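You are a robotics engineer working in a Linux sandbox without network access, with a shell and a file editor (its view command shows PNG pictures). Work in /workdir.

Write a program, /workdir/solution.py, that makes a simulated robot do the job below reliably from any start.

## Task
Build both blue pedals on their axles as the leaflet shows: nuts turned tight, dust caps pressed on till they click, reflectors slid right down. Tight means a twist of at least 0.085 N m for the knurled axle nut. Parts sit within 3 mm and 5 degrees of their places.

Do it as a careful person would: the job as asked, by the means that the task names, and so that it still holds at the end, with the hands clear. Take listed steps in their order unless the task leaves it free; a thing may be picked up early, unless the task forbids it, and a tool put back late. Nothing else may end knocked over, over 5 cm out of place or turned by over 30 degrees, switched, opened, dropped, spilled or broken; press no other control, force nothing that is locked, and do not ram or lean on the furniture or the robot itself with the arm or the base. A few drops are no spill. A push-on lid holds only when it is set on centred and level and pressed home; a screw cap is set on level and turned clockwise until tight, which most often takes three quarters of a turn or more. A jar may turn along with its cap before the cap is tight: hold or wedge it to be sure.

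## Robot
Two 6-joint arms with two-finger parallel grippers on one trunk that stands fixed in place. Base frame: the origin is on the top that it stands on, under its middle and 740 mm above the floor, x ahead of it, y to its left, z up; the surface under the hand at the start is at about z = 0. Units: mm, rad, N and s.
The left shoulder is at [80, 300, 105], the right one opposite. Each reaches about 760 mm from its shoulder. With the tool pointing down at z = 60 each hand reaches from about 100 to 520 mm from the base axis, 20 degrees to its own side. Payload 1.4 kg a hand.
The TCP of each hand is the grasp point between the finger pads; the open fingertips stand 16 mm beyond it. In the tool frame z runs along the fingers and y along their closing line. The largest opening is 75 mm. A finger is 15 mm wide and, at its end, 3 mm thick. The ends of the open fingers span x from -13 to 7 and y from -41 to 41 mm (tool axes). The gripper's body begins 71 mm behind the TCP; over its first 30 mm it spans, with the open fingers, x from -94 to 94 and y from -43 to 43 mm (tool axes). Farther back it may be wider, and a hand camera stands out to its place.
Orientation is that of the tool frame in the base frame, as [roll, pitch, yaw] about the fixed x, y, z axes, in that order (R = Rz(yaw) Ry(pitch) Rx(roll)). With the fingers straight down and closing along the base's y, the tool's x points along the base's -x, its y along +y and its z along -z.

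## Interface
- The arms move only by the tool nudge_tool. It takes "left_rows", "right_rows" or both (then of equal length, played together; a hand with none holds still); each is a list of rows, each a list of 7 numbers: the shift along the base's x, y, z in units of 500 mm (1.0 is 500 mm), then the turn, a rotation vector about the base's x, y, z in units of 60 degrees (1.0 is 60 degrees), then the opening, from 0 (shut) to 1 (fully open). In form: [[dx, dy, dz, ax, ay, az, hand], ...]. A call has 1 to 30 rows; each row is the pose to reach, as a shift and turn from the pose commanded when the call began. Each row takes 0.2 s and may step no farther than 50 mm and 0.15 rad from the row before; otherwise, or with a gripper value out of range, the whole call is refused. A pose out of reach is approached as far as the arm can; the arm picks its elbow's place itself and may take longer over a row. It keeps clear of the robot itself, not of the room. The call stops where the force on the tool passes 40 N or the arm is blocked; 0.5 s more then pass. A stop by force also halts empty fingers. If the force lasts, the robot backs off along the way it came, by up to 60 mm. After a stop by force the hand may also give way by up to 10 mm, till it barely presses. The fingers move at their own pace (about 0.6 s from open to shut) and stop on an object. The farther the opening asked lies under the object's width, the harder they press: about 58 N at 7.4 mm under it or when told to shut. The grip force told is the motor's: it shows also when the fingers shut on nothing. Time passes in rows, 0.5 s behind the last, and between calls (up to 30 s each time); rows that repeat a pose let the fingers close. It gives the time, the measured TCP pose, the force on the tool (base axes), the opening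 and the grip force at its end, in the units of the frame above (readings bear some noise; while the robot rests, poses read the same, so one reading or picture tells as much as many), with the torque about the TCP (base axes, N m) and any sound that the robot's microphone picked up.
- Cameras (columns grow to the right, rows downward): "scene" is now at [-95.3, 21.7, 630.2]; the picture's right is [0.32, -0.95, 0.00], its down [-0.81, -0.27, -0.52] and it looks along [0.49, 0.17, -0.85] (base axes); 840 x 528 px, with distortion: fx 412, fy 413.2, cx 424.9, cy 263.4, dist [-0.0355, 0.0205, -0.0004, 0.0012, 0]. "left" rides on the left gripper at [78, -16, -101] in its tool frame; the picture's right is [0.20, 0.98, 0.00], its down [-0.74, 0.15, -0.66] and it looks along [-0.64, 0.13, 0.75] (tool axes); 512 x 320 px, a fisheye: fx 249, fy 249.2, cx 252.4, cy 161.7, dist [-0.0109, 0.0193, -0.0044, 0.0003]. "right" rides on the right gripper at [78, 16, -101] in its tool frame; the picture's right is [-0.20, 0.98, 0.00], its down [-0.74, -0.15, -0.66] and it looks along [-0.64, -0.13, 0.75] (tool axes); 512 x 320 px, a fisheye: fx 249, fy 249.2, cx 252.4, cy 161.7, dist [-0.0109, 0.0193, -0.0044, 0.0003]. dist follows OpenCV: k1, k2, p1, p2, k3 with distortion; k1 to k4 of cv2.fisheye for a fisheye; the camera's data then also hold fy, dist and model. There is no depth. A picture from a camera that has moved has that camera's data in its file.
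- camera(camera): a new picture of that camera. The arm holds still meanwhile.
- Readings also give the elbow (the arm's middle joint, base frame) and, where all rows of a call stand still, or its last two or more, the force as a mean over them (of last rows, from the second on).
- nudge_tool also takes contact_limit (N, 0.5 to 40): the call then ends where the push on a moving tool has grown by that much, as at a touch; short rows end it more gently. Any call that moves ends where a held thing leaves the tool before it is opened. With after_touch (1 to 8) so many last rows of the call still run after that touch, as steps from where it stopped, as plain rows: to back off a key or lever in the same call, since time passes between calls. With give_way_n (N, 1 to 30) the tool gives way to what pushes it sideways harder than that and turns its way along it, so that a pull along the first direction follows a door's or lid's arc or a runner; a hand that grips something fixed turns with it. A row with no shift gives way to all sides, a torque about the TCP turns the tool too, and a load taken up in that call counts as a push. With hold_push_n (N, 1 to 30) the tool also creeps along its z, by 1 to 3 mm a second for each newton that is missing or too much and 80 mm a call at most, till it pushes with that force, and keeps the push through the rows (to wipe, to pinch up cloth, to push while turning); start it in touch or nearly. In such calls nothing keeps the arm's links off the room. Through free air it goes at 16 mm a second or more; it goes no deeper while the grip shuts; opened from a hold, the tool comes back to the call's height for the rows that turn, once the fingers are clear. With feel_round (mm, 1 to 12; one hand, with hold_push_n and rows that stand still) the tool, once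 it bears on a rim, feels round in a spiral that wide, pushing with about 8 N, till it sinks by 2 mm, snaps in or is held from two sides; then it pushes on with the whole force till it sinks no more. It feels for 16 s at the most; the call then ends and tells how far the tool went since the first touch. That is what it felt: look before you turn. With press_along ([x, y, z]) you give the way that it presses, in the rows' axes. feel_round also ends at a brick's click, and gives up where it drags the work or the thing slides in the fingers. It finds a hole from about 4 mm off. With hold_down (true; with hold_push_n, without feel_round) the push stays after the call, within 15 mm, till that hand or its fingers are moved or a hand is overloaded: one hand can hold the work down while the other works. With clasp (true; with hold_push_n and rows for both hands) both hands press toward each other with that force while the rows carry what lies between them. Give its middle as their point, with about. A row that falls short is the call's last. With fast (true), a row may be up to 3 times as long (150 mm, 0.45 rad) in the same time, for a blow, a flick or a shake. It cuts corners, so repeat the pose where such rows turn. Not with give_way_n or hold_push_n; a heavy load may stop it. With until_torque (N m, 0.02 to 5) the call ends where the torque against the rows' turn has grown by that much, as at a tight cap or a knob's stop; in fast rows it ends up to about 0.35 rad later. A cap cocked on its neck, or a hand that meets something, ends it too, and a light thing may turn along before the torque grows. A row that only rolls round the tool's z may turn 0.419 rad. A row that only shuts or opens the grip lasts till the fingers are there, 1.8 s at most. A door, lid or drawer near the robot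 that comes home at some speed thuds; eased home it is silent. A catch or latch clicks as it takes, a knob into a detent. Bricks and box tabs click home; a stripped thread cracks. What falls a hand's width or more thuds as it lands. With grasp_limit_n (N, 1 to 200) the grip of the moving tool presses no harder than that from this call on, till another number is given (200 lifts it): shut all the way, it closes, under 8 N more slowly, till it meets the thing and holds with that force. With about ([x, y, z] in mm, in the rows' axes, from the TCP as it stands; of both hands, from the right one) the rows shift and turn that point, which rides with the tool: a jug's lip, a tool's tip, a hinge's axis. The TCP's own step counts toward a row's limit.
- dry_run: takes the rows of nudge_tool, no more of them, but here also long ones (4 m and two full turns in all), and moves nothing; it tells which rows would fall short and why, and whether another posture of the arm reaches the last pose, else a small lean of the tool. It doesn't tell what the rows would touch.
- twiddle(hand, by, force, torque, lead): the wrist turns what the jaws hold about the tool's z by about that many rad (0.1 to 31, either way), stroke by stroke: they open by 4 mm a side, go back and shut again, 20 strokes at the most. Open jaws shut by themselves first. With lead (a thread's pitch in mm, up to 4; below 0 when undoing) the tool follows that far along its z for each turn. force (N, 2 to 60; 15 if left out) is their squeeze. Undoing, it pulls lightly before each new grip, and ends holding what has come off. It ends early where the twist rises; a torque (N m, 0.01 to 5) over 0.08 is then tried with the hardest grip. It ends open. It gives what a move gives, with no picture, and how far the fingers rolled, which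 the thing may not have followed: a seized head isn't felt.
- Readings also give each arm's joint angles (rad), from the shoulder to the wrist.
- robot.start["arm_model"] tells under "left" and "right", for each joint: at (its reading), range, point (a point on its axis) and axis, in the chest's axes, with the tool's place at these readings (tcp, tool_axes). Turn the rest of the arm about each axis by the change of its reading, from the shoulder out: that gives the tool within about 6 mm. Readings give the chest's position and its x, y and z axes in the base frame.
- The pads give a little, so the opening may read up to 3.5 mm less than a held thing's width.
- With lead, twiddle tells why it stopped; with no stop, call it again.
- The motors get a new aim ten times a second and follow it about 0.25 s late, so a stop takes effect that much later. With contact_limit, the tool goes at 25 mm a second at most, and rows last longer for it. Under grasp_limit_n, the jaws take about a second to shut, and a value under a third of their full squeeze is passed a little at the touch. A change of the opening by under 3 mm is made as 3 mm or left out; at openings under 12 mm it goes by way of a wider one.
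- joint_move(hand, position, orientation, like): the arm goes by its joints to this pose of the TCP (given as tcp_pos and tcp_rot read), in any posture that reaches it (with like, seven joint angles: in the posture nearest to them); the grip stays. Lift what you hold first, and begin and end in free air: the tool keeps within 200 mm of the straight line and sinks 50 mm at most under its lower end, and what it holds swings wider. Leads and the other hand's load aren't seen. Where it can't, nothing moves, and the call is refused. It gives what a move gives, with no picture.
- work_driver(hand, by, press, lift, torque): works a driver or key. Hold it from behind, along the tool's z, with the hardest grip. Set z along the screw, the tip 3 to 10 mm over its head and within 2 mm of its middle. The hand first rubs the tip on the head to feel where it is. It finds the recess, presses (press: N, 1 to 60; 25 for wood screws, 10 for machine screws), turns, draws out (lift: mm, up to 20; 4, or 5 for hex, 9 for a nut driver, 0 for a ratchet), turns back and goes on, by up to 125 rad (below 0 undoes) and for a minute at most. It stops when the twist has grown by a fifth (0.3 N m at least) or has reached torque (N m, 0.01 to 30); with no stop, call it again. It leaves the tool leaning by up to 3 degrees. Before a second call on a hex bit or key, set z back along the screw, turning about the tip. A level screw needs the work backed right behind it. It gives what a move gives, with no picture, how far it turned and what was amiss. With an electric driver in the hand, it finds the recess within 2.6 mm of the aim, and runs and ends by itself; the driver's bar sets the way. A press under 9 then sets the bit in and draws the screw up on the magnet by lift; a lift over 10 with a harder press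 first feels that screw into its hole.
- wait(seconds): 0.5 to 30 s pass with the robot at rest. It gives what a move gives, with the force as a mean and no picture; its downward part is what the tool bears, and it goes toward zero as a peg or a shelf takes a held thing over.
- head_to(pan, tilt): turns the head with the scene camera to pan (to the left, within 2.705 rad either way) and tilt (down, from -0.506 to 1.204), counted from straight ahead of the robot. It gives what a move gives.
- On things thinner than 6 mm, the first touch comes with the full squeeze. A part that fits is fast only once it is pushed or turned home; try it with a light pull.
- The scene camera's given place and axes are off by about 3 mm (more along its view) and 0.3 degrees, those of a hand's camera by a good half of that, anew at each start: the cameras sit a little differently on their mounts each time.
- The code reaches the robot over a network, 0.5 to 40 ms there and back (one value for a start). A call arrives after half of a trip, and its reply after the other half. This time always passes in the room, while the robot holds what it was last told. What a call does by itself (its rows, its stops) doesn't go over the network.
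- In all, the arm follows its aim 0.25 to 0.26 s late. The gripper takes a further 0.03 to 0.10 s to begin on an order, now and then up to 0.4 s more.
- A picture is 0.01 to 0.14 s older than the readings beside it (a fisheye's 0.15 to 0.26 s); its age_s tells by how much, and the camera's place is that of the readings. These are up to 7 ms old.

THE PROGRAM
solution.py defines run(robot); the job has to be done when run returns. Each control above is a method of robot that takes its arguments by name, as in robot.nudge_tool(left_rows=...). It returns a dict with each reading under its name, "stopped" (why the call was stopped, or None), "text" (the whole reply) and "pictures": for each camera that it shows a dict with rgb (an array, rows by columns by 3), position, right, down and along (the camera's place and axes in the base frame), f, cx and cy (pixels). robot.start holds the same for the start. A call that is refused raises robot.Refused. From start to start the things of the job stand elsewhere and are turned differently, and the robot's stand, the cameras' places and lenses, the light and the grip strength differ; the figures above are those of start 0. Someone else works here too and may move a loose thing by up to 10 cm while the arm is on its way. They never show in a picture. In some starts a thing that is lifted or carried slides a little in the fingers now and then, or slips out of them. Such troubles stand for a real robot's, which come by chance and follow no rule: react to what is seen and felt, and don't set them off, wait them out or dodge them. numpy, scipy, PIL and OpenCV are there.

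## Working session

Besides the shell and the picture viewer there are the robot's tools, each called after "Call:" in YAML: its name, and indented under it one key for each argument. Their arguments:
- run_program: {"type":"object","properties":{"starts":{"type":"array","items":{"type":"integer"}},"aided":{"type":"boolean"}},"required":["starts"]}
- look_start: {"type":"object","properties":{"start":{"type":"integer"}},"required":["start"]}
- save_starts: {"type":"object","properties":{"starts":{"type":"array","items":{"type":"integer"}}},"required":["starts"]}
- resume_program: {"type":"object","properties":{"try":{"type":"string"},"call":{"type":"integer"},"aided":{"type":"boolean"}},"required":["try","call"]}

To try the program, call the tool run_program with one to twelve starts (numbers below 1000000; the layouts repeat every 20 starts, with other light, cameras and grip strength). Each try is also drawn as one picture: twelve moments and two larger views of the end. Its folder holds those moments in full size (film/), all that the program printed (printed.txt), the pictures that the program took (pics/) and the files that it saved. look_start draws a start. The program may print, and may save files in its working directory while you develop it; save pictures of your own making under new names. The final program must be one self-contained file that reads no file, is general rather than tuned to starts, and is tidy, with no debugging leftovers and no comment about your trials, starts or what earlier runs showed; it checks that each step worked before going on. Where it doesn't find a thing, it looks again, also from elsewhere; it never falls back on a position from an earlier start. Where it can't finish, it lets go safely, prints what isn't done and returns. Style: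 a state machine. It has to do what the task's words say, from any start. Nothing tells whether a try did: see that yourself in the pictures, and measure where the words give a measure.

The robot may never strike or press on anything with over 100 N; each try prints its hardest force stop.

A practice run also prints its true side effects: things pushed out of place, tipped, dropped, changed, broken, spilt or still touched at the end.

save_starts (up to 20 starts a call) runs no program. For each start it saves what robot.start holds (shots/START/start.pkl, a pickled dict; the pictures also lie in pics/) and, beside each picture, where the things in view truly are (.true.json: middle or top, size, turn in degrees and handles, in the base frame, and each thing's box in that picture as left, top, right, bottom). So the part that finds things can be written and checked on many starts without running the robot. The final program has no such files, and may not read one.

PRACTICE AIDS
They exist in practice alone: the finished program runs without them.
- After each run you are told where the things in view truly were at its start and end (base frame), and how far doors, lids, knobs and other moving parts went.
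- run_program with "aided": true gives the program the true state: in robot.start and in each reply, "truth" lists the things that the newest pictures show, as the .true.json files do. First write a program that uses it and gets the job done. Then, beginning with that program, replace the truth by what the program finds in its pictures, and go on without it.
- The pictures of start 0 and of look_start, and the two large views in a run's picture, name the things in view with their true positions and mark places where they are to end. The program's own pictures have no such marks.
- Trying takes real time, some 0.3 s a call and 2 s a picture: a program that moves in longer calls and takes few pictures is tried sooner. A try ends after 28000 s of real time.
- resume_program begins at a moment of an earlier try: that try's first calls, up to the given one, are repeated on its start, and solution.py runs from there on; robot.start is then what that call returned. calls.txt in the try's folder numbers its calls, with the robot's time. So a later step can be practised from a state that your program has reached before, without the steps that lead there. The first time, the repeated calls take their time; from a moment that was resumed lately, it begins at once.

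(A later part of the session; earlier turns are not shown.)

```bash
cd /workdir; cat src/b_picture.py src/c_shapes.py
```

```text
# ---------------------------------------------------------------- pictures

class Picture:
    """One camera picture: its lens, and colour channels scaled by the colour of the table."""

    TABLE = np.array([150.0, 120.0, 90.0])
    CHANNELS = {"light": (0.35, 0.45, 0.2), "wood": (1.0, 0.0, -0.5), "blue": (-0.6, 0.0, 0.6), "steel": (-0.66, 0.0, 1.1),
                "orange": (0.9, -1.2, 0.0), "red": (0.5, -1.0, 0.5), "green": (-0.5, 1.0, -0.5)}

    def __init__(self, name, data):
        self.name = name
        self.rgb = np.asarray(data["rgb"], np.float32)
        self.size = np.array(self.rgb.shape[1::-1])
        self.focal = np.array([data["f"], data.get("fy", data["f"])], float)
        self.centre = np.array([data["cx"], data["cy"]], float)
        self.dist = np.r_[np.array(data.get("dist", []), float), np.zeros(5)]
        self.fisheye = data.get("model") == "fisheye"
        axes = np.array([data["right"], data["down"], data["along"]], float).T
        self.told = frame(data["position"], Rotation.from_matrix(axes).as_matrix())
        self.planes = {}

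    def distort(self, flat):
        k, (x, y), r2 = self.dist, flat.T, (flat ** 2).sum(1)
        if self.fisheye:
            return flat * (1 + r2 * (k[0] + r2 * (k[1] + r2 * (k[2] + r2 * k[3]))))[:, None]
        skew = np.c_[2 * k[2] * x * y + k[3] * (r2 + 2 * x * x), k[2] * (r2 + 2 * y * y) + 2 * k[3] * x * y]
        return flat * (1 + r2 * (k[0] + r2 * (k[1] + r2 * k[4])))[:, None] + skew

    def pixels(self, points):
        """Pixels of points in the camera's axes."""
        if self.fisheye:
            radius = np.hypot(points[:, 0], points[:, 1]) + 1e-9
            flat = points[:, :2] * (np.minimum(np.arctan2(radius, points[:, 2]), 1.5) / radius)[:, None]
        else:
            flat = np.clip(points[:, :2] / np.maximum(points[:, 2:], 1e-3), -2, 2)
        return self.distort(flat) * self.focal + self.centre

    def rays(self, pixels):
        """Unit rays, in the camera's axes, through pixels."""
        seen = (np.asarray(pixels, float) - self.centre) / self.focal
        flat = seen.copy()
        for _ in range(4):
            flat += seen - self.distort(flat)
        if self.fisheye:
            angle = np.linalg.norm(flat, axis=1)
            return np.c_[flat * np.sinc(angle / np.pi)[:, None], np.cos(angle)]
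        return unit(np.c_[flat, np.ones(len(flat))])

    def shows(self, pixels, margin=5):
        inside = ((pixels > margin) & (pixels < self.size - 1 - margin)).all(1)
        if self.fisheye:
            inside &= np.linalg.norm((pixels - self.centre) / self.focal, axis=1) < 1.0
        return inside

    def balance(self, table_colour):
        self.rgb = self.rgb * (self.TABLE / np.maximum(table_colour, 10)).astype(np.float32)

    def plane(self, channel, blur=0.0):
        if (channel, blur) not in self.planes:
            plane = self.rgb @ np.float32(self.CHANNELS[channel])
            self.planes[channel, blur] = cv2.GaussianBlur(plane, (0, 0), blur) if blur else plane
        return self.planes[channel, blur]


def sampled(image, pixels):
    """Values of an image at a two-dimensional array of pixels."""
    return cv2.remap(image, pixels.astype(np.float32), None, cv2.INTER_LINEAR, borderMode=cv2.BORDER_REPLICATE)


# ---------------------------------------------------------------- shapes

SPACING = 2.0


def segment(first, last):
    """Points, directions and statistical weights along a straight edge."""
    first, last = np.array(first, float), np.array(last, float)
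    length = np.linalg.norm(last - first)
    count = int(np.clip(length / SPACING + 0.3, 2, 14 + length / 8))
    share = (np.arange(count)[:, None] + 0.5) / count
    weight = min(0.5 + length / 15, 3.0) / count
    return np.c_[first + (last - first) * share, np.tile(unit(last - first), (count, 1)), np.full(count, weight)]


def circle(x, y, z, radius):
    count = 32 if radius > 5 else 16
    angle = np.arange(count) * 2 * np.pi / count
    cos, sin, one = np.cos(angle), np.sin(angle), np.ones(count)
    return np.c_[x + radius * cos, y + radius * sin, z * one, -sin, cos, 0 * one, one / 5]


def rectangle(x, y, z, length, width):
    corners = [(x + i * length / 2, y + j * width / 2, z) for i, j in ((-1, -1), (1, -1), (1, 1), (-1, 1))]
    return np.vstack([segment(corners[i - 1], corners[i]) for i in range(4)])


class Hull:
    """A convex solid."""

    def __init__(self, corners):
        self.corners = np.array(corners, float)
        hull = ConvexHull(self.corners)
        self.planes = np.unique(hull.equations.round(6), axis=0)
        creases = {tuple(sorted(np.delete(facet, k)))
                   for facet, beside, plane in zip(hull.simplices, hull.neighbors, hull.equations)
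                   for k in range(3) if plane[:3] @ hull.equations[beside[k], :3] < 0.9999}
        self.edges = np.vstack([segment(*self.corners[list(pair)]) for pair in sorted(creases)])

    def trace(self, eye):
        return self.edges

    def hit(self, eye, rays):
        """How far each ray goes till it enters the solid."""
        slope = rays @ self.planes[:, :3].T
        reach = -(self.planes[:, :3] @ eye + self.planes[:, 3]) / np.where(slope == 0, 1e-12, slope)
        enter = np.where(slope < 0, reach, 0).max(1)
        return np.where(enter < np.where(slope >= 0, reach, np.inf).min(1), enter, np.inf)

    def distance(self, points):
        return (points @ self.planes[:, :3].T + self.planes[:, 3]).max(1)


class Box(Hull):
    def __init__(self, x, y, length, width, low, high):
        super().__init__([(x + i * length / 2, y + j * width / 2, z)
                          for i in (-1, 1) for j in (-1, 1) for z in (low, high)])
        self.middle = np.array([x, y, (low + high) / 2])
        self.half = np.array([length, width, high - low]) / 2

    def distance(self, points):
        beyond = np.abs(points - self.middle) - self.half
        return np.linalg.norm(np.maximum(beyond, 0), axis=1) + np.minimum(beyond.max(1), 0)


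class Rod:
    """An upright cylinder."""

    def __init__(self, x, y, diameter, low, high):
        self.middle, self.radius, self.low, self.high = np.array([x, y], float), diameter / 2, low, high
        self.edges = np.vstack([circle(x, y, z, self.radius) for z in (low, high)])
        self.corners = self.edges[:, :3]

    def trace(self, eye):
        away = eye[:2] - self.middle
        spread = np.arccos(min(1.0, self.radius / (np.linalg.norm(away) + 1e-9)))
        angles = np.arctan2(away[1], away[0]) + np.array([-spread, spread])
        sides = self.middle + self.radius * np.c_[np.cos(angles), np.sin(angles)]
        return np.vstack([self.edges] + [segment((*side, self.low), (*side, self.high)) for side in sides])

    def hit(self, eye, rays):
        away = eye[:2] - self.middle
        square = (rays[:, :2] ** 2).sum(1) + 1e-12
        nearest = -(rays[:, :2] @ away) / square
        chord = nearest ** 2 - (away @ away - self.radius ** 2) / square
        half = np.sqrt(np.maximum(chord, 0))
        ends = (np.array([[self.low], [self.high]]) - eye[2]) / np.where(rays[:, 2] == 0, 1e-12, rays[:, 2])
        enter = np.maximum(np.maximum(nearest - half, ends.min(0)), 0)
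        return np.where((chord > 0) & (enter < np.minimum(nearest + half, ends.max(0))), enter, np.inf)

    def distance(self, points):
        beyond = np.c_[np.linalg.norm(points[:, :2] - self.middle, axis=1) - self.radius,
                       np.abs(points[:, 2] - (self.low + self.high) / 2) - (self.high - self.low) / 2]
        return np.linalg.norm(np.maximum(beyond, 0), axis=1) + np.minimum(beyond.max(1), 0)


RISES, FALLS, CHANGES, STRIPE = 1, -1, 0, 2


class Shape:
    """Solids, and the edges by which a picture shows them.

    An outline is (solids, channel, kind); a mark is (loop on a level face, channel, kind).
    The kind tells what the channel does on the way in across the edge.
    """

    def __init__(self, solids, outlines=(), marks=()):
        self.solids, self.outlines, self.marks = solids, outlines, marks
        self.corners = np.vstack([solid.corners for solid in solids])
        self.middle = (self.corners.min(0) + self.corners.max(0)) / 2
        self.reach = np.linalg.norm(self.corners - self.middle, axis=1).max()
        self.height = self.corners[:, 2].max()

    def hit(self, eye, rays, solids=None):
        depth = np.full(len(rays), np.inf)
        near = np.linalg.norm(np.cross(rays, self.middle - eye), axis=1) < self.reach
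        if near.any():
            depth[near] = np.min([solid.hit(eye, rays[near]) for solid in solids or self.solids], axis=0)
        return depth

    def distance(self, points):
        return np.min([solid.distance(points) for solid in self.solids], axis=0)


# ---------------------------------------------------------------- the things of the job

AXLE_SPACING, AXLE_TOP, SHOULDER, COLLAR = 70.0, 128.0, 106.0, 34.0
SLOT_SPACING = 37.2
RACK_PLACES = {"red": [(-110, 13), (110, 13)], "green": [(-165, 13), (165, 13)],
               "reflector": [(-54, 5), (-18, 5), (18, 5), (54, 5)]}


def finger_shape(sign):
    rings = ((16, -3.6, 2.7), (6, -13.0, 4.55), (-10, -25.1, 7.4), (-48, -53.0, 23.5))
    blade = [Hull([(x, sign * y, z) for z, far, thick in rings[i:i + 2] for x in (7, far) for y in (0, thick)])
             for i in range(3)]
    root = [Box(-20, sign * 11, 60, 30, -75, -48), Box(-20, -sign * 10, 62, 65, -75, -61)]
    return Shape(blade + root, [(blade[:2], "wood", FALLS)])


def jig_shape():
    ends = (-AXLE_SPACING, AXLE_SPACING)
    collars = [Rod(x, 0, 15.0, 19.4, COLLAR) for x in ends]
    shafts = [Rod(x, 0, 12.0, COLLAR, SHOULDER) for x in ends]
    tips = [Rod(x, 0, 7.8, SHOULDER, AXLE_TOP) for x in ends]
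    posts = [Box(x, y, 12.1, 5.6, 19.4, 49.9) for x in (-107.1, 107.1) for y in (-18.3, 18.3)]
    screws = np.vstack([circle(x, y, 20.4, 3.7) for x in (-121.1, 0, 121.1) for y in (-22.9, 22.9)])
    screws[:, 6] /= 2
    marks = [(rectangle(0, 0, 19.4, 259.8, 63.7), "wood", RISES), (screws, "blue", RISES)]
    marks += [(rectangle(*post.middle[:2], 49.9, 12.1, 5.6), "wood", RISES) for post in posts]
    return Shape([Box(0, 0, 259.8, 63.7, 0, 19.4)] + collars + shafts + tips + posts,
                 [(collars, "wood", FALLS), (tips, "wood", CHANGES)], marks)


def rack_shape():
    stands = [Rod(x, 0, 14, 0, z) for x, z in RACK_PLACES["red"] + RACK_PLACES["green"]]
    marks = [(rectangle(0, 0, 5.0, 370, 35.7), "wood", RISES), (rectangle(0, 0, 23.7, 150, 36), "wood", RISES)]
    return Shape([Box(0, 0, 370, 35.7, 0, 5.0), Box(0, 0, 150, 36, 0, 23.7)] + stands, [], marks)


def body_shape():
    solids = [Rod(0, 0, 28.0, 0, 10.5), Rod(0, 0, 19.6, 10.5, 70.1), Rod(0, 0, 26.3, 70.1, 78.0),
              Box(0, 0, 60.8, 15.6, 0.7, 7.7), Box(0, 0, 60.8, 15.6, 56.6, 64.0)]
    solids += [Box(x, 0, 12.6, 23.7, 0.8, 64.1) for x in (-36.7, 36.7)]
    slots = [(rectangle(x, 0, 64.1, 8.0, 16.7), "light", FALLS) for x in (-SLOT_SPACING, SLOT_SPACING)]
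    return Shape(solids, [(solids, "blue", RISES)], [(circle(0, 0, 75.4, 5.7), "light", FALLS)] + slots)


def bearing_shape(colour, diameter, height, seal, bore):
    marks = [(circle(0, 0, height, seal), colour, STRIPE), (circle(0, 0, height - 0.8, bore), "light", FALLS)]
    return Shape([Rod(0, 0, diameter, 0, height)], [], marks)


def nut_shape():
    marks = [(circle(0, 0, 10.2, 8.45), "steel", RISES), (circle(0, 0, 9.9, 3.7), "light", FALLS)]
    return Shape([Rod(0, 0, 17.0, 0, 10.2)], [], marks)


def cap_shape():
    solids = [Rod(0, 0, 26.3, 0, 19.3)]
    return Shape(solids, [(solids, "wood", FALLS)])


def reflector_shape():
    solids = [Box(0, 0, 7.0, 15.6, 0, 63.0)]
    return Shape(solids, [(solids, "orange", RISES)], [(rectangle(0, 0, 63.0, 7.0, 15.6), "wood", RISES)])


FINGERS = {sign: finger_shape(sign) for sign in (-1, 1)}
SHAPES = {"jig": jig_shape(), "rack": rack_shape(), "body": body_shape(), "nut": nut_shape(), "cap": cap_shape(),
          "red": bearing_shape("red", 22, 8, 8.5, 6.15), "green": bearing_shape("green", 19, 7, 6.6, 4.1),
          "reflector": reflector_shape()}
```

```bash
cd /workdir; cat src/d_world.py
```

```text
# ---------------------------------------------------------------- what is known of the room

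class Thing:
    """A shape at a pose on its carrier: the table (None), a hand (its side) or another thing."""

    def __init__(self, kind, shape, base, carrier=None):
        self.kind, self.shape, self.base, self.carrier = kind, shape, base, carrier


class Edges:
    """Edge samples of several things in one picture."""

    def __init__(self, table):
        self.points, self.tangents, self.weights = table[:, :3], table[:, 3:6], table[:, 6]
        self.channels, self.kinds, self.owners = table[:, 7:].astype(int).T
        self.count = len(table)

    def values(self, picture, pixels, blur=0.0):
        """Each sample's own channel at its row of pixels."""
        values = np.zeros(pixels.shape[:2], np.float32)
        for index, channel in enumerate(Picture.CHANNELS):
            chosen = self.channels == index
            if chosen.any():
                values[chosen] = sampled(picture.plane(channel, blur), pixels[chosen])
        return values

    def responses(self, step, stripe):
        kinds = self.kinds[:, None]
        return np.select([kinds == STRIPE, kinds == CHANGES], [stripe, 0.7 * np.abs(step)], kinds * step)


class World:
    """One Gaussian estimate of the arms' errors, the cameras' mounts and the things' poses."""

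    ARM_ERRORS = {"zero": ([0.0] * 6, [0.02, 0.015, 0.025, 0.04, 0.035, 0.04]),
                  "flex": ([0, 0.0008, 0.002, 0.003, 0, 0], [1e-6, 0.0005, 0.001, 0.003, 1e-6, 1e-6]),
                  "play": (Arm.BACKLASH, [0.0012, 0.0007, 0.0006, 0.001, 0.001, 0.0009]),
                  "foot": ([5.0, 0, -2, 0, -0.01, 0], [6, 4, 4, 0.008, 0.012, 0.001]),
                  "mount": ([0.0] * 6, [1.8, 1.8, 2.5, 0.003, 0.003, 0.003]),
                  "slack": ([0.0] * 6, [0.0012, 0.0007, 0.0008, 0.0012, 0.0012, 0.0012])}
    CONTRAST = 22.0

    def __init__(self, start):
        self.arms = {side: Arm(start, side) for side in SIDES}
        self.x, self.covariance, self.blocks = np.zeros(0), np.zeros((0, 0)), {}
        self.things, self.mounts, self.fingers, self.table_colours = [], {}, {}, {}
        self.clutter = 0.0
        self.forget("scene", [3, 3, 4, 0.005, 0.005, 0.005])
        for side, arm in self.arms.items():
            for name, (mean, spread) in self.ARM_ERRORS.items():
                self.forget((side, name), spread, mean)
            self.mounts[side] = inverse(arm.pose(arm.q)) @ Picture(side, start["pictures"][side]).told
            self.fingers[side] = [Thing("finger", FINGERS[sign], frame(), side) for sign in (-1, 1)]

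    # ---- the estimate

    def forget(self, key, spread, mean=0.0):
        """Start a block of six unknowns afresh."""
        if key not in self.blocks:
            self.blocks[key] = np.arange(6) + len(self.x)
            self.x, self.covariance = np.pad(self.x, (0, 6)), np.pad(self.covariance, (0, 6))
        block = self.blocks[key]
        self.x[block] = mean
        self.covariance[block], self.covariance[:, block] = 0, 0
        self.covariance[block, block] = np.square(spread) + 1e-12

    def loosen(self, key, spread):
        block = self.blocks[key]
        self.covariance[block, block] += np.square(spread)

    def moved(self, side, turned):
        """The small errors of the joints change as these turn."""
        block, spread = self.blocks[side, "slack"], np.array(self.ARM_ERRORS["slack"][1])
        kept = np.exp(-np.minimum(np.abs(turned) / 0.03, 0.12) - np.abs(turned).max() / 0.4)
        self.x[block] *= kept
        self.covariance[block] *= kept[:, None]
        self.covariance[:, block] *= kept
        self.loosen((side, "slack"), spread * np.sqrt(1 - kept ** 2))

    def read(self, side, reply, commands=()):
        """Take in an arm's readings after a call."""
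        arm, before = self.arms[side], self.arms[side].q
        arm.read(reply)
        arm.take_up_play(before, commands)
        self.moved(side, arm.q - before)

    def put(self, thing, base, spread, carrier=None):
        thing.base, thing.carrier = base, carrier
        self.forget(thing, spread)
        if thing not in self.things:
            self.things.append(thing)
        return thing

    def drop(self, thing):
        """Take a thing out of the estimate."""
        if thing in self.things:
            self.things.remove(thing)
            block = self.blocks.pop(thing)
            self.x = np.delete(self.x, block)
            self.covariance = np.delete(np.delete(self.covariance, block, 0), block, 1)
            self.blocks = {key: other - 6 * (other > block[0]) for key, other in self.blocks.items()}

    def hand_over(self, thing, carrier, spread):
        """Let another carrier take a thing where it is."""
        self.put(thing, inverse(self.pose(carrier)) @ self.pose(thing), spread, carrier)

    # ---- poses

    def foot(self, side, x):
        place = self.arms[side].foot
        return frame(place) @ nudged(x[self.blocks[side, "foot"]]) @ frame(-place)

    def joint_errors(self, side, q, x):
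        zero, flex, slack = (x[self.blocks[side, name]] for name in ("zero", "flex", "slack"))
        return zero + slack + flex * self.arms[side].weight_torque(q)

    def angles(self, side, x=None):
        """The angles of an arm's links: its readings, and the play of its joints."""
        return self.arms[side].q + self.arms[side].play * (self.x if x is None else x)[self.blocks[side, "play"]]

    def tool_at(self, side, q, x=None):
        """True pose of the tool at these angles."""
        x = self.x if x is None else x
        return self.foot(side, x) @ self.arms[side].pose(q + self.joint_errors(side, q, x))

    def joints_for(self, side, goal, seed=None):
        """Angles at which the tool truly has this pose, or None."""
        q = self.arms[side].joints_for(inverse(self.foot(side, self.x)) @ goal, seed)
        if q is None:
            return None
        return q - self.joint_errors(side, q - self.joint_errors(side, q, self.x), self.x)

    def pose(self, what, x=None):
        """Pose of the table (None), a hand, a thing or the camera that took a picture."""
        x = self.x if x is None else x
        if what is None:
            return frame()
        if isinstance(what, str):
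            return self.tool_at(what, self.angles(what, x), x)
        if isinstance(what, Thing):
            own = nudged(x[self.blocks[what]]) if what in self.blocks else frame()
            return self.pose(what.carrier, x) @ what.base @ own
        if what.name == "scene":
            return what.told @ nudged(x[self.blocks["scene"]])
        return self.pose(what.name, x) @ self.mount(what.name, x)

    def mount(self, side, x=None):
        return self.mounts[side] @ nudged((self.x if x is None else x)[self.blocks[side, "mount"]])

    def slopes(self, what, known):
        """How the pose of something shifts and turns with each unknown."""
        if what in known:
            return known[what]
        slopes, pose = np.zeros((6, len(self.x))), self.pose(what)
        keys, carrier = [], None
        if isinstance(what, str):
            keys = [(what, name) for name in self.ARM_ERRORS if name != "mount"]
        elif isinstance(what, Thing):
            keys, carrier = [what] * (what in self.blocks), what.carrier
        elif what is not None:
            keys, carrier = (["scene"], None) if what.name == "scene" else ([(what.name, "mount")], what.name)
        if carrier is not None:
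            slopes += self.slopes(carrier, known)
            slopes[:3] += np.cross(slopes[3:].T, pose[:3, 3] - self.pose(carrier)[:3, 3]).T
        for index in (index for key in keys for index in self.blocks[key]):
            x = self.x.copy()
            x[index] += 1e-6
            other = self.pose(what, x)
            spin = other[:3, :3] @ pose[:3, :3].T
            slopes[:, index] = np.r_[other[:3, 3] - pose[:3, 3], spin[2, 1], spin[0, 2], spin[1, 0]] * 1e6
        known[what] = slopes
        return slopes

    # ---- seeing

    def picture(self, name, data):
        picture = Picture(name, data)
        for side in SIDES:
            for finger, sign in zip(self.fingers[side], (-1, 1)):
                finger.base = frame((0, sign * self.arms[side].width / 2, 0))
        grid = np.mgrid[150:500:14, -250:330:14, 0:1].reshape(3, -1).T
        camera = self.pose(picture)
        pixels = picture.pixels(carry(inverse(camera), grid))
        pixels = pixels[picture.shows(pixels, 20)]
        pixels = pixels[np.isinf(self.depth(picture, picture.rays(pixels), self.x))]
        if len(pixels) > 150:
            self.table_colours[name] = np.median(sampled(picture.rgb, pixels[None])[0], axis=0)
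        picture.balance(self.table_colours.get(name, Picture.TABLE))
        return picture

    def depth(self, picture, rays, x):
        """How far rays of a camera go till they meet a known thing."""
        camera, depth = self.pose(picture, x), np.full(len(rays), np.inf)
        for thing in self.things + self.fingers.get(picture.name, []):
            view = inverse(self.pose(thing, x)) @ camera
            depth = np.minimum(depth, thing.shape.hit(view[:3, 3], rays @ view[:3, :3].T))
        return depth

    @staticmethod
    def projected(picture, view, points, tangents):
        """Pixels of edge points, and the way in across each edge."""
        pixels = picture.pixels(carry(view, points))
        along = unit(picture.pixels(carry(view, points + 0.05 * tangents)) - pixels)
        return pixels, np.c_[along[:, 1], -along[:, 0]]

    def edges(self, picture, things, x):
        """The edge samples that a picture should show of these things."""
        tables, rays, needs = [np.zeros((0, 10))], [np.zeros((0, 3, 3))], [np.zeros((0, 3))]
        probes = np.array([-2.2, 0.35, 2.2, -0.35])[:, None]
        for owner, thing in enumerate(things):
            shape, view = thing.shape, inverse(self.pose(picture, x)) @ self.pose(thing, x)
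            eye = inverse(view)[:3, 3]
            groups = [(np.vstack([solid.trace(eye) for solid in solids]), channel, kind, solids)
                      for solids, channel, kind in shape.outlines]
            groups += [(loop[unit(eye - loop[:, :3])[:, 2] > 0.2], channel, kind, None)
                       for loop, channel, kind in shape.marks]
            for table, channel, kind, solids in groups:
                pixels, inward = self.projected(picture, view, table[:, :3], table[:, 3:6])
                shown = picture.shows(pixels)
                table, pixels, inward = table[shown], pixels[shown], inward[shown]
                fan = picture.rays((pixels[:, None] + probes * inward[:, None]).reshape(-1, 2))
                far = np.linalg.norm(table[:, :3] - eye, axis=1)
                need, fan = far[:, None] * [0.96, 0.985, 0.96], fan.reshape(-1, 4, 3)
                if solids:
                    own = shape.hit(eye, fan.reshape(-1, 3) @ view[:3, :3], solids).reshape(-1, 4)
                    flip = np.isfinite(own[:, 0])
                    table[flip, 3:6] *= -1
                    own[flip], fan[flip] = own[flip][:, [2, 3, 0, 1]], fan[flip][:, [2, 3, 0, 1]]
                    need[:, 1:] = own[:, 1:3] - 0.5
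                    rim = (np.isfinite(own) == [False, True, True, False]).all(1)
                    table, fan, need = table[rim], fan[rim], need[rim]
                labels = (list(Picture.CHANNELS).index(channel), kind, owner)
                tables.append(np.c_[table, np.tile(labels, (len(table), 1))])
                rays.append(fan[:, :3])
                needs.append(need)
        depth = self.depth(picture, np.vstack(rays).reshape(-1, 3), x).reshape(-1, 3)
        return Edges(np.vstack(tables)[(depth > np.vstack(needs)).all(1)])

    def linearised(self, picture, things, edges, x, known):
        """Pixels of edge samples, the way in, their range, and their slopes by each unknown."""
        camera = self.pose(picture, x)
        pixels, inward = np.zeros((2, edges.count, 2))
        ranges, slopes = np.zeros(edges.count), np.zeros((edges.count, 2, len(x)))
        for owner, thing in enumerate(things):
            own, pose = edges.owners == owner, self.pose(thing, x)
            pixels[own], inward[own] = self.projected(picture, inverse(camera) @ pose,
                                                      edges.points[own], edges.tangents[own])
            points = carry(pose, edges.points[own])
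            ranges[own] = np.linalg.norm(points - camera[:3, 3], axis=1)
            gradient = np.stack([picture.pixels(carry(inverse(camera), points + step)) - pixels[own]
                                 for step in np.eye(3) * 0.01], axis=2) * 100
            for what, origin, sign in ((thing, pose[:3, 3], 1), (picture, camera[:3, 3], -1)):
                lever = np.cross((points - origin)[:, None], gradient)
                slopes[own] += sign * np.concatenate([gradient, lever], axis=2) @ self.slopes(what, known)
        return pixels, inward, ranges, slopes

    def search(self, picture, edges, pixels, inward, slopes):
        """The likeliest of many random tries, from coarse to fine, in units of the spread."""
        share = edges.weights / edges.weights.sum()
        _, sizes, modes = np.linalg.svd((slopes * np.sqrt(share)[:, None, None]).reshape(-1, slopes.shape[2]),
                                        full_matrices=False)
        sizes, modes = sizes[:8], modes[:8]
        if sizes[0] < 1.0:
            return np.zeros(slopes.shape[2])
        random, shifts = np.random.default_rng(0), (slopes @ modes.T).astype(np.float32)
        blur, best, spread = max(1.0, sizes[0] / 3.5), np.zeros((1, len(sizes))), np.full(len(sizes), 1.3)
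        for _ in range(3 + 2 * int(np.log2(blur) + 0.7)):
            tries = np.vstack([best, best[random.integers(len(best), size=700)]
                               + random.normal(size=(700, len(sizes))) * spread * (sizes > blur / 5)])
            places = pixels[:, None] + (shifts @ tries.T.astype(np.float32)).transpose(0, 2, 1)
            outer, middle, inner = (edges.values(picture, places + step * (blur + 0.5) * inward[:, None],
                                                 round(blur * 0.8, 1)) for step in (-1, 0, 1))
            fits = edges.responses(inner - outer, 3 * (2 * middle - inner - outer)) / self.CONTRAST
            scores = 2.5 * edges.weights @ np.tanh(np.maximum(fits, -0.3)) - (tries ** 2).sum(1) / 2
            best = tries[np.argsort(-scores)[:12]]
            spread, blur = np.minimum(0.6, 0.8 * blur / (sizes + 1e-9)), max(1.0, blur / 1.5)
        return best[0] @ modes

    def offsets(self, picture, edges, pixels, inward, reach):
        """How far in from each sample the picture has its edge, and how plainly."""
        steps = np.arange(-reach - 3, reach + 3.1, 0.5)
        line = pixels[:, None] + steps[:, None] * inward[:, None]
        along = (inward[:, ::-1] * [1, -1])[:, None]
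        profile = sum(edges.values(picture, line + side * along) for side in (-1, 0, 1)) / 3
        response = edges.responses(6 * gaussian_filter1d(profile, 1.3, order=1),
                                   -30 * gaussian_filter1d(profile, 2.0, order=2)) / self.CONTRAST
        before, here, after = response[:, 5:-7], response[:, 6:-6], response[:, 7:-5]
        merit = np.where((here > before) & (here >= after), np.tanh(here / 1.5), 0)
        peak = np.arange(edges.count), (merit * np.exp(-(steps[6:-6] / reach) ** 2)).argmax(1)
        bend = np.minimum(before + after - 2 * here, -1e-6)
        offsets = (steps[6:-6] + 0.25 * (before - after) / bend)[peak]
        return np.clip(offsets, -reach, reach), np.clip(2.2 * merit[peak] - 0.25, 0, 1)

    def fit(self, picture, things):
        """Fit things to a picture: the estimate, its covariance, and each thing's match and evidence."""
        root, known = np.linalg.cholesky(self.covariance), {}
        z, information = np.zeros(len(self.x)), np.eye(len(self.x))
        match, evidence = np.zeros((2, len(things)))
        for reach in (None, 3.5, 2.5, 2.0):
            x = self.x + root @ z
            if reach != 2.0:
                edges = self.edges(picture, things, x)
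            if edges.count < 4:
                return self.x, self.covariance, match * 0, evidence * 0
            pixels, inward, ranges, slopes = self.linearised(picture, things, edges, x, known)
            if reach is None:
                z = self.search(picture, edges, pixels, inward, slopes @ root)
                continue
            offsets, plain = self.offsets(picture, edges, pixels, inward, reach)
            rows = np.einsum("ij,ijk->ik", inward, slopes) @ root
            noise = np.hypot(0.25, 0.15 * picture.focal[0] / ranges)
            targets, misses = offsets + rows @ z, offsets
            for scale in (reach, reach / 2, reach / 3.5):
                weights = edges.weights * plain / noise ** 2 / (1 + (misses / scale) ** 2) ** 2
                information = np.eye(len(z)) + rows.T @ (rows * weights[:, None])
                z = np.linalg.solve(information, rows.T @ (weights * targets))
                misses = targets - rows @ z
            evidence = np.bincount(edges.owners, edges.weights, len(things))
            hits = edges.weights * plain * np.exp(-(misses / (2.5 * noise)) ** 2)
            match = np.bincount(edges.owners, hits, len(things)) / (evidence + 1e-9)
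        covariance = root @ np.linalg.solve(information, root.T)
        return self.x + root @ z, (covariance + covariance.T) / 2, match, evidence

    def observe(self, picture, things, least=0.45):
        """Take in what a picture shows of things; tells how well each one matched."""
        x, covariance, match, evidence = self.fit(picture, things)
        good = [thing for thing, value in zip(things, match) if value > least]
        if good and (evidence[match <= least] > 0).any():
            x, covariance, _, _ = self.fit(picture, good)
        if good:
            self.x, self.covariance = x, covariance
        return dict(zip(things, zip(match, evidence)))
```

```bash
cd /workdir; cat src/e_find.py src/f_room.py
```

```text
# ---------------------------------------------------------------- finding things on the table

CELL = 2.0
TABLE_GRID = np.mgrid[70:650:CELL, -440:440:CELL].transpose(1, 2, 0)

# kind: channel, its change from the table's value, and the height, length and width of the patch that it makes
PATCHES = {"jig": ("wood", 30, 19, 260, 64), "rack": ("wood", 25, 10, 370, 36), "body": ("blue", 90, 40, 70, 36),
           "cap": ("wood", -50, 12, 26, 26), "nut": ("steel", 25, 8, 16, 16), "red": ("red", 12, 7, 20, 20),
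           "green": ("green", 12, 6, 18, 18), "reflector": ("orange", 50, 25, 16, 16)}


def top_view(world, picture, height):
    """Evenly lit colours on a level grid, the cells that no known thing hides, and how unlike the table they are."""
    rays = carry(inverse(world.pose(picture)), np.insert(TABLE_GRID.reshape(-1, 2), 2, height, axis=1))
    pixels = picture.pixels(rays)
    free = (picture.shows(pixels) & np.isinf(world.depth(picture, unit(rays), world.x))).reshape(TABLE_GRID.shape[:2])
    colours = sampled(picture.rgb, pixels.reshape(TABLE_GRID.shape))
    smooth = cv2.GaussianBlur(colours, (0, 0), 1.0)
    unlike = np.abs(smooth @ Picture.CHANNELS["steel"]) * Picture.TABLE.sum() / (smooth.sum(2) + 10)
    bare = np.float32(free & (unlike < 14))[..., None]
    around = cv2.blur(np.dstack([colours * bare, bare]), (61, 61)) + 0.01 * np.r_[Picture.TABLE, 1]
    return np.float32(colours * Picture.TABLE * around[..., 3:] / around[..., :3]), free, unlike


def clutter_heights(world, picture):
    """A careful guess of how high unknown things stand: leaflets rise steeply, the rest lies low."""
    colours, free, unlike = top_view(world, picture, 0.0)
    free = cv2.erode(np.uint8(free), np.ones((7, 7)))
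    strange = cv2.morphologyEx(free * (unlike > 24), cv2.MORPH_OPEN, np.ones((4, 4)))
    paper = strange * (colours.min(2) > 115) * (TABLE_GRID[..., 0] > 400)
    paper, leaflets = cv2.morphologyEx(paper, cv2.MORPH_OPEN, np.ones((6, 6))), np.zeros_like(strange)
    for outline in cv2.findContours(paper, cv2.RETR_EXTERNAL, cv2.CHAIN_APPROX_SIMPLE)[0]:
        if cv2.contourArea(outline) > 400:
            cv2.fillConvexPoly(leaflets, cv2.convexHull(outline), 1)
    return 25.0 * (strange | leaflets) + 3.5 * CELL * cv2.distanceTransform(leaflets, cv2.DIST_L2, 3)


def seeds(world, picture, kind, count):
    """Poses at which a view from above has the patch that a kind of thing would make."""
    channel, change, height, length, width = PATCHES[kind]
    colours, free, unlike = top_view(world, picture, height)
    view = np.float32(np.clip((colours - Picture.TABLE) @ Picture.CHANNELS[channel] / change, -0.3, 1) * free)
    crowd = np.maximum(view, cv2.morphologyEx(np.uint8(free & (unlike > 24)), cv2.MORPH_OPEN, np.ones((14, 14))))
    reach = int(length / 2 / CELL) + 8
    cells = np.mgrid[-reach:reach + 1, -reach:reach + 1].transpose(1, 2, 0) * CELL
    yaws = [0.0] if length == width else np.arange(0, np.pi, 24 / length)
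    scores = []
    for yaw in yaws:
        beyond = np.abs(cells @ turn(UP * yaw)[:2, :2]) - [length / 2, width / 2]
        beyond = np.linalg.norm(cells, axis=2) - length / 2 if length == width else beyond.max(2)
        inner, outer = beyond < 0, (beyond > 3) & (beyond < 12)
        scores.append(cv2.filter2D(view, -1, inner / inner.sum()) - cv2.filter2D(crowd, -1, outer / outer.sum()))
    open_table = cv2.dilate(np.float32(world.clutter), np.ones((length // 8,) * 2)) < 50
    best, turned = np.max(scores, axis=0) * open_table, np.argmax(scores, axis=0)
    for _ in range(count):
        cell = np.unravel_index(best.argmax(), best.shape)
        if best[cell] < 0.15:
            return
        yield upright(*TABLE_GRID[cell], 0, yaws[turned[cell]])
        best[np.linalg.norm(TABLE_GRID - TABLE_GRID[cell], axis=2) < width] = 0


def on_table(shift, yaw):
    """Spread of a thing that stands on the table."""
    return [shift, shift, 0.02, 1e-4, 1e-4, yaw]


def find(world, picture, kind, least=0.5):
    """The best match of a kind of thing that is not yet known, taken into the world; or None."""
    thing, best = Thing(kind, SHAPES[kind], None), (least, None)
    spread = {"jig": on_table(4, 0.04), "rack": [14, 5, 0.02, 1e-4, 1e-4, 0.04], "body": on_table(8, 0.25),
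              "reflector": on_table(8, 0.4)}.get(kind, on_table(4, 1e-4))
    turns = np.arange(4) * np.pi / 4 if kind in ("body", "reflector") else [0.0]
    for seed in list(seeds(world, picture, kind, 16 if len(turns) == 1 else 4)):
        for yaw in turns:
            world.put(thing, seed @ upright(0, 0, 0, yaw), spread)
            x, _, match, evidence = world.fit(picture, [thing])
            score = match[0] * evidence[0] / (evidence[0] + 1)
            print('   ', kind, world.pose(thing, x)[:2, 3], round(np.degrees(yaw_of(world.pose(thing, x)))), match, evidence) if DEBUG else 0
            if score > best[0]:
                best = score, world.pose(thing, x)
        if best[0] > 0.65:
            break
    if best[1] is None:
        return world.drop(thing)
    world.put(thing, best[1], spread)
    world.observe(picture, [thing], 0.0)
    return thing
DEBUG=False


# ---------------------------------------------------------------- room to move

def lattice(*spans):
    return np.stack(np.meshgrid(*(np.linspace(*span) for span in spans)), axis=-1).reshape(-1, 3)


def gripper_points(side, width):
    """Points on the fingers, the gripper, its camera and the wrist, in the tool's axes."""
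    points = []
    for sign, finger in FINGERS.items():
        blade = np.vstack([solid.edges[::2, :3] for solid in finger.solids[:3]] + [finger.solids[0].corners])
        root = lattice((-50, 10, 8), (-4 * sign, 26 * sign, 4), (-48, -48, 1))
        points.append(np.vstack([blade, root]) + (0, sign * width / 2, 0))
    camera = -16 if side == "left" else 16
    points += [lattice((-74, 12, 11), (-46, 46, 12), (-61, -75, 2)),
               lattice((10, 66, 8), (camera - 10, camera + 10, 3), (-92, -92, 1)),
               lattice((66, 92, 4), (camera - 12, camera + 12, 4), (-88, -116, 4)),
               lattice((-76, -12, 3), (-30, 30, 3), (-90, -140, 3)),
               lattice((-115, -10, 4), (-32, 32, 3), (-150, -260, 4))]
    return np.vstack(points)


class Room:
    """Heights of everything that stands on the table, grown by several margins."""

    MARGINS = (1, 3, 6, 10, 16, 26)

    def __init__(self, world, without=()):
        heights = np.float32(world.clutter + np.zeros(TABLE_GRID.shape[:2]))
        for thing in world.things:
            if thing in without or thing.carrier in SIDES:
                continue
            pose = world.pose(thing)
            for solid in thing.shape.solids:
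                corners, patch = carry(pose, solid.corners), np.zeros_like(heights)
                cells = np.int32((corners[:, :2] - TABLE_GRID[0, 0])[:, ::-1] / CELL * 16)
                cv2.fillConvexPoly(patch, cv2.convexHull(cells), corners[:, 2].max(), shift=4)
                heights = np.maximum(heights, patch)
        discs = [cv2.getStructuringElement(cv2.MORPH_ELLIPSE, (int(margin / CELL) * 2 + 1,) * 2)
                 for margin in self.MARGINS]
        self.heights = np.array([cv2.dilate(heights, disc) + margin for disc, margin in zip(discs, self.MARGINS)])

    def clearance(self, points):
        """The widest margin that these points keep."""
        cells = np.clip(np.rint((points[:, :2] - TABLE_GRID[0, 0]) / CELL).astype(int), 0,
                        np.array(TABLE_GRID.shape[:2]) - 1)
        kept = (self.heights[:, cells[:, 0], cells[:, 1]] < points[:, 2]).all(1).sum()
        from_head_pole = np.linalg.norm(points[:, :2], axis=1).min() - 40
        return min(self.MARGINS[kept - 1] if kept else 0, from_head_pole)
```

```bash
cd /workdir; cat src/g_hand.py src/h_plan.py; cat dev/xa.py dev/x2.py dev/rec.py dev/build.sh
```

```text
# ---------------------------------------------------------------- moving a hand

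class Trouble(Exception):
    """A step did not go as planned."""


class Hand:
    """Moves one arm to true poses, making up for the friction and play of its soft joints."""

    def __init__(self, robot, world, side):
        self.robot, self.world, self.side, self.arm = robot, world, side, world.arms[side]
        self.extra_lead = np.array([-Arm.BACKLASH, Arm.BACKLASH])
        self.in_step = False
        self.held = None

    @property
    def pose(self):
        return self.world.pose(self.side)

    @property
    def q(self):
        return self.world.angles(self.side)

    def joints(self, pose, seed=None):
        q = self.world.joints_for(self.side, pose, self.q if seed is None else seed)
        if self.arm.room(q) < 0.005:
            raise Trouble("a pose is out of reach")
        return q

    def leading(self, q, ways=0.0):
        """The command that draws each joint to q from one side, or lets it rest there."""
        low, high = self.extra_lead
        command = q - Arm.SAG + (high + low) / 2 + ways * (self.arm.friction(q) + (high - low) / 2)
        return np.clip(command, self.arm.limits[:, 0] + 0.003, self.arm.limits[:, 1] - 0.003)

    def learn(self, goal, ways):
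        """Lead further next time where a sliding joint fell short."""
        short = np.clip(goal - self.q, -0.008, 0.008) * np.abs(ways)
        self.extra_lead[np.int32(ways > 0), range(6)] += short / 5

    def send(self, commands, opening=None, **options):
        """Play joint commands as rows."""
        arm, steps, last = self.arm, [], self.arm.command
        arm.opening = arm.opening if opening is None else opening
        for command in commands:
            step = difference(arm.pose(command), arm.pose(last))
            count = int(max(np.linalg.norm(step[:3]) / 32, np.linalg.norm(step[3:]) / 0.11,
                            np.abs(command - last).max() / 0.13)) + 1
            steps += list(np.linspace(last, command, count + 1)[1:])
            last = command
        for first in range(0, len(steps), 30):
            part = steps[first:first + 30]
            rows = arm.rows(part, [arm.opening] * len(part))
            reply = self.robot.nudge_tool(**{self.side + "_rows": rows}, **options)
            self.world.read(self.side, reply, part)
            if reply["stopped"]:
                arm.command, self.in_step = self.leading(arm.q), False
                raise Trouble(reply["stopped"])
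            arm.command = part[-1]
        return reply

    def get_in_step(self):
        """Give the arm an absolute command, so that the rows count from a known one."""
        told = self.arm.pose(self.arm.command)
        reply = self.robot.joint_move(hand=self.side, position=told[:3, 3].tolist(),
                                      orientation=Rotation.from_matrix(told[:3, :3]).as_euler("xyz").tolist(),
                                      like=np.insert(self.arm.command, 2, 0.0).tolist())
        self.world.read(self.side, reply)
        self.in_step = True

    def follow(self, path, opening=None, rest=2, **options):
        """Draw the joints along a path; tells the way that each one went last."""
        place, ways, commands = self.q, np.zeros(6), []
        for index, q in enumerate(path):
            ahead = path[min(index + 2, len(path) - 1)] - place
            wanted = np.sign(np.where(np.abs(q - place) > 0.002, q - place, ahead * (np.abs(ahead) > 0.002)))
            ways = np.where(wanted != 0, wanted, ways)
            if not commands:
                commands.append(self.leading(place, 0.85 * ways))
            place = np.where(ways != 0, q, place)
            commands.append(self.leading(place, ways))
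        return self.send(commands + commands[-1:] * rest, opening, **options), ways

    def line(self, goal, pace):
        """Joint angles along a straight way of the tool."""
        path, first = [self.q], self.pose
        step = difference(goal, first)
        count = int(max(np.linalg.norm(step[:3]), 150 * np.linalg.norm(step[3:])) / pace) + 1
        for share in np.linspace(0, 1, count + 1)[1:]:
            path.append(self.joints(between(first, goal, share), path[-1]))
        return path[1:]

    def glide(self, goal, pace=8.0, opening=None, rest=3, **options):
        return self.follow(self.line(goal, pace), opening, rest, **options)[0]

    def look(self, things=None):
        picture = self.world.picture(self.side, self.robot.camera(camera=self.side)["pictures"][self.side])
        return picture, self.world.observe(picture, (things or self.world.things) + self.world.fingers[self.side])

    def points(self, width=None):
        """Points of the gripper and of what it holds, in the tool's axes."""
        points = gripper_points(self.side, self.arm.width if width is None else width)
        if self.held:
            edges = np.vstack([solid.edges[::3, :3] for solid in self.held.shape.solids])
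            points = np.vstack([points, carry(inverse(self.pose) @ self.world.pose(self.held), edges)])
        return points

    def travel(self, goal, opening=None, rest=3):
        """Go to joint angles over everything between, lifting the shoulder as far as needed."""
        room, start = Room(self.world), self.q
        points = np.vstack([self.points(), self.points(opening)])
        shares = np.linspace(0, 1, int(np.abs(goal - start).max() / 0.03) + 2)[:, None]

        def clearance(q):
            return room.clearance(carry(self.world.tool_at(self.side, q), points))

        needed = np.minimum(np.interp(shares[:, 0], (0, 0.15, 0.85, 1), (clearance(start), 16, 16, clearance(goal))), 16)
        for lift in np.arange(0, 0.7, 0.05):
            across = start + (goal - start) * shares - np.eye(6)[1] * lift
            if all(clearance(q) >= least for q, least in zip(across, needed)):
                break
        else:
            raise Trouble("no free way")
        corners = [start, across[0], across[-1], goal]
        path = [q for first, last in zip(corners, corners[1:]) if np.abs(last - first).max() > 1e-6
                for q in np.linspace(first, last, int(np.abs(last - first).max() / 0.07) + 2)[1:]]
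        ways = self.follow(path or [goal], opening, rest)[1]
        if rest and not lift:
            self.learn(goal, ways * (np.abs(goal - start) > 0.03))

    def settle(self, goal, within, point=(0, 0, 10), tries=8):
        """Come down to a pose, each joint from its side, till a point of the tool is where it should be."""
        q = self.joints(goal)
        ways = np.array([1, 1, 1, -1, 1, 1])
        for attempt in range(tries):
            back, end = q - 0.012 * ways, self.leading(q, ways)
            self.send([self.leading(back, -ways)] * 2 + list(np.linspace(self.leading(back, ways), end, 4)) + [end] * 3)
            self.learn(q, ways)
            miss = carry(self.pose, point) - carry(goal, point)
            if np.linalg.norm(miss * (1, 1, 0.4)) < within * (1 + attempt / tries):
                break
        return miss


# ---------------------------------------------------------------- choosing a hand and a grip

# kind: height of the fingertips above its foot, and its width between the fingers
GRIPS = {"red": (-1.5, 22.0), "green": (0.5, 19.0), "body": (66.5, 26.3), "nut": (2.0, 18.0), "cap": (6.0, 27.0),
         "reflector": (50.0, 7.0)}
FINGER_ROOM = 14.0
LEANS = np.radians([12, 18, 24, 30, 36])
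HEADINGS = np.radians(np.arange(-180, 180, 15))


def level(pose):
    return upright(*pose[:3, 3], yaw_of(pose))


def grip_pose(kind, heading, lean):
    """The tool, leaning toward heading, on a thing that stands at the origin."""
    axes = tool_axes(heading, lean)
    tip = carry(upright(0, 0, 0, heading), (4.8 * lean - 5, 0, GRIPS[kind][0]))
    return frame(tip - axes @ (7, 0, 16), axes)


def stance_cost(hand, room, poses, width):
    """How awkward it is for a hand to take these poses, one after the other."""
    points, q, cost = gripper_points(hand.side, width), None, 0.0
    for pose in poses:
        q = hand.world.joints_for(hand.side, pose, q)
        spare = hand.arm.room(q)
        clearance = room.clearance(carry(pose, points)) if spare > 0.06 else 0
        if clearance <= 0:
            return np.inf
        cost = max(cost, 0.06 / spare + 1.5 / clearance + 0.5 * q[5] ** 2 + 0.3 * max(0, 0.9 - q[2]) ** 2)
    return cost


def stances(hand, room, kind, pose, rises, lean):
    """Cost of each heading, counted from the thing's own axes, for gripping it at a pose and above."""
    outward = np.arctan2(*(pose[:3, 3] - hand.arm.foot)[1::-1]) - yaw_of(pose)
    costs = np.full(len(HEADINGS), np.inf)
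    for index, heading in enumerate(HEADINGS):
        across_faces = abs(wrapped(heading - np.pi / 2, np.pi)) < 1e-6
        if abs(wrapped(heading - outward)) < 1.75 and (kind != "reflector" or across_faces):
            tool = level(pose) @ grip_pose(kind, heading, lean)
            costs[index] = stance_cost(hand, room, [shifted(tool, UP * rise) for rise in rises],
                                       GRIPS[kind][1] + FINGER_ROOM)
    return costs


def best_transfer(hands, thing, seat, rises):
    """Cost, hand, lean and the headings at both ends for bringing a thing to a seat."""
    world, kind, best = hands[0].world, thing.kind, (np.inf,)
    room, hover = Room(world, [thing]), thing.shape.height - GRIPS[kind][0] + 25
    for hand in hands:
        for lean in LEANS:
            there = stances(hand, room, kind, seat, rises, lean)
            if np.isinf(there.min()):
                continue
            costs = stances(hand, room, kind, world.pose(thing), (0, hover), lean)[:, None] + there
            if kind in ("body", "reflector"):
                costs[np.abs(wrapped(HEADINGS[:, None] - HEADINGS, np.pi)) > 1e-6] = np.inf
            first, last = np.unravel_index(costs.argmin(), costs.shape)
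            cost = costs[first, last] + 2 * lean
            if cost < best[0]:
                best = cost, hand, lean, HEADINGS[first], HEADINGS[last]
    return best


def polar(hand, heading, r, z, lean, roll=0):
    sg = 1 if hand.side == 'left' else -1; f = hand.arm.foot; h = rad(heading) * sg
    return hand.arm.joints_for(frame((f[0] + r * np.cos(h), f[1] + r * np.sin(h), z), tool_axes(h, rad(lean), rad(roll) * sg)))
def show(w, r, h, tag=''):
    print('  look', tag, ' '.join('%s %.2f/%.0f' % (t.kind[:3], m, v) for t, (m, v) in r.items() if v > 3))
def look(h, tag=''):
    b = h.pose; pic, r = h.look(); d = difference(h.pose, b); show(h.world, r, h, '%s #%d %s %s' % (tag, len(h.robot.log) - 1, d[:3], d[3:] * 1e3))
    if type(h.robot.r).__name__ == 'Replay': h.robot.r.seen(h.world, pic, tag)
    return pic, r
def setup(robot, sides=SIDES):
    w = World(robot.start); H = {s: Hand(robot, w, s) for s in SIDES}
    for h in H.values():
        h.arm.command = polar(h, 0, 330, 165, 12); h.get_in_step()
        h.follow([polar(h, 0, 290, 215, 18), polar(h, 20, 270, 215, 18)], rest=0)
    robot.head_to(pan=0.0, tilt=1.0); robot.wait(seconds=0.5)
    pic = w.picture('scene', robot.camera(camera='scene')['pictures']['scene']); w.clutter = clutter_heights(w, pic)
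    P = {}
    for kind in ('body', 'body', 'jig', 'rack', 'cap', 'cap', 'nut', 'nut'):
        t = find(w, pic, kind); P.setdefault(kind, []).append(t)
        if kind == 'rack':
            for k, pl in RACK_PLACES.items():
                for x, z in pl: P.setdefault(k, []).append(w.put(Thing(k, SHAPES[k], None), upright(x, 0, z), [.4, .4, .02, 1e-3, 1e-3, .02], t))
    w.clutter = clutter_heights(w, pic)
    for s in sides:
        h = H[s]
        for v in ((-25, 290, 210, 15, -25), (-45, 340, 200, 15, 35), (-55, 300, 205, 12, -40)):
            h.travel(polar(h, *v), rest=3); look(h, 'cal')
        if len(sides) > 1: h.travel(polar(h, 20, 270, 215, 18), rest=0)
    return w, H, P
def where(h, t, ref):
    p = inverse(ref) @ h.world.pose(t); return '%s tilt %s yaw %.1f' % (p[:3, 3], deg(p[:2, 2]), deg(yaw_of(p)))
def state(h):
    r = h.robot.log[-1][2]; return 'lag %s F %s T %s w %.1f' % (((h.arm.q - h.arm.command) * 1e3).round(0), r[h.side + '_force'], r[h.side + '_ft_torque'], h.arm.width) + ''.join(' | ' + l for l in r['text'].split('\n') if 'sound' in l or 'hear' in l or 'click' in l)
def pick(h, t, heading, lean, force=200):
    w = h.world; G = grip_pose(t.kind, heading, lean); top = t.shape.height - GRIPS[t.kind][0]
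    goal = lambda up: shifted(level(w.pose(t)) @ G, UP * up)
    h.travel(h.joints(goal(top + 25), w.joints_for(h.side, goal(0))), GRIPS[t.kind][1] + FINGER_ROOM); look(h, t.kind + ' hover')
    print(' settle', h.settle(goal(top + 5), 0.7)); look(h, t.kind + ' near')
    h.glide(goal(0), pace=4); look(h, t.kind + ' around'); print(' at', difference(h.pose, goal(0))[:3], difference(h.pose, goal(0))[3:] * 1e3)
    b = h.pose; r = h.send([h.leading(h.q)] * 7, 0, grasp_limit_n=force); print(' width', h.arm.width, h.arm.grip, 'moved', difference(h.pose, b)[:3])
    w.hand_over(t, h.side, [.6, .6, .3, .02, .02, .02]); h.held = t; print(' in hand', where(h, t, h.pose))
    look(h, t.kind + ' shut'); print(' in hand', where(h, t, h.pose))
    h.glide(shifted(h.pose, UP * (25 if t.kind != 'reflector' else 30)), pace=4); look(h, t.kind + ' lifted'); print(' in hand', where(h, t, h.pose), h.arm.width)
def holding(h, target, heading):
    own = inverse(h.pose) @ h.world.pose(h.held); T = inverse(own)
    spin = heading - (np.arctan2(T[1, 1], T[0, 1]) - np.pi / 2)
    if h.held.kind in ('body', 'reflector'): spin = np.round(spin / np.pi) * np.pi
    return target @ upright(0, 0, 0, spin) @ T
def transfer(H, t, seat, entry, steps, sides=SIDES, looks=()):
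    "seat(z): pose of the thing"
    w = H['left'].world
    cost, h, lean, first, last = best_transfer([H[s] for s in sides], t, seat(entry), (15, max(steps[-1] - entry, -60)))
    print(t.kind, 'plan', round(cost, 2), h.side, deg(lean), deg(first), deg(last))
    pick(h, t, first, lean)
    h.travel(h.joints(holding(h, seat(entry + 15), last), w.joints_for(h.side, holding(h, seat(entry), last)))); look(h, t.kind + ' above'); print(where(h, t, seat(0)), where(h, t, h.pose))
    for k in range(2):
        point = (inverse(h.pose) @ w.pose(t))[:3, 3]
        print(' settle', h.settle(holding(h, seat(entry + 4), last), 0.4, point)); look(h, t.kind + ' over'); print(where(h, t, seat(0)), where(h, t, h.pose))
    for z in steps:
        h.glide(holding(h, seat(z), last), pace=3); print(z, where(h, t, seat(0)), state(h))
        if z in looks or z == steps[-1]: look(h, f'{t.kind} z{z}'); print(where(h, t, seat(0)), where(h, t, h.pose))
    return h, last
def release(h, t, seat, z, carrier, rise, sz=3):
    w = h.world; h.send([h.leading(h.q)] * 4, GRIPS[t.kind][1] + FINGER_ROOM); print('released', state(h))
    p = w.pose(t); s = seat(z); h.held = None
    w.put(t, inverse(w.pose(carrier)) @ upright(*s[:3, 3], yaw_of(p)), [.4, .4, sz, .01, .01, .03], carrier); look(h, t.kind + ' open'); print(where(h, t, seat(0)))
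    h.glide(shifted(h.pose, UP * rise)); look(h, t.kind + ' clear'); print(where(h, t, seat(0)))
def main(robot):
    w, H, P = setup(robot, ['left']); jig = P['jig'][0]; S = ['left']
    leftmost = lambda k: max(P[k], key=lambda t: w.pose(t)[1, 3])
    axle = lambda z: level(w.pose(jig) @ frame((70 * np.sign(w.pose(jig)[1, 0]), 0, z)))
    t = leftmost('red'); h, hd = transfer(H, t, axle, 128, (115, 98, 64), S); release(h, t, axle, 34, jig, 80)
    t = leftmost('body'); h, hd = transfer(H, t, axle, 128, (122, 114, 108, 102, 96, 85, 55, 46, 40, 35, 30), S, (108, 46)); release(h, t, axle, 35, jig, 45)
    t = leftmost('green'); h, hd = transfer(H, t, axle, 128, (125, 121, 117, 114), S, (121,)); release(h, t, axle, 110, jig, 35)
    t = leftmost('nut'); h, hd = transfer(H, t, axle, 128, (127, 125, 122, 118), S, (125,))
    z = (inverse(axle(0)) @ w.pose(t))[2, 3]; print('nut at', z)
    release(h, t, axle, z, jig, 30)


import pickle, time
np.set_printoptions(precision=2, suppress=True, linewidth=200)
rad = np.radians; deg = np.degrees
class Recorder:
    def __init__(s, robot):
        s.r = robot; s.start = robot.start; s.Refused = getattr(robot, 'Refused', ValueError); s.log = [('start', {}, robot.start)]
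    def __getattr__(s, name):
        def f(**k):
            rep = getattr(s.r, name)(**k); s.log.append((name, k, rep)); return rep
        return f
def run(robot):
    r = Recorder(robot)
    try: main(r)
    finally:
        if type(robot).__name__ not in ('Replay', 'Dry'): pickle.dump(r.log, open('log.pkl', 'wb'))
#!/bin/bash
cd /workdir; cat src/[a-z]_*.py dev/rec.py "$@" > solution.py; python3 -c "import ast;ast.parse(open('solution.py').read())"
```

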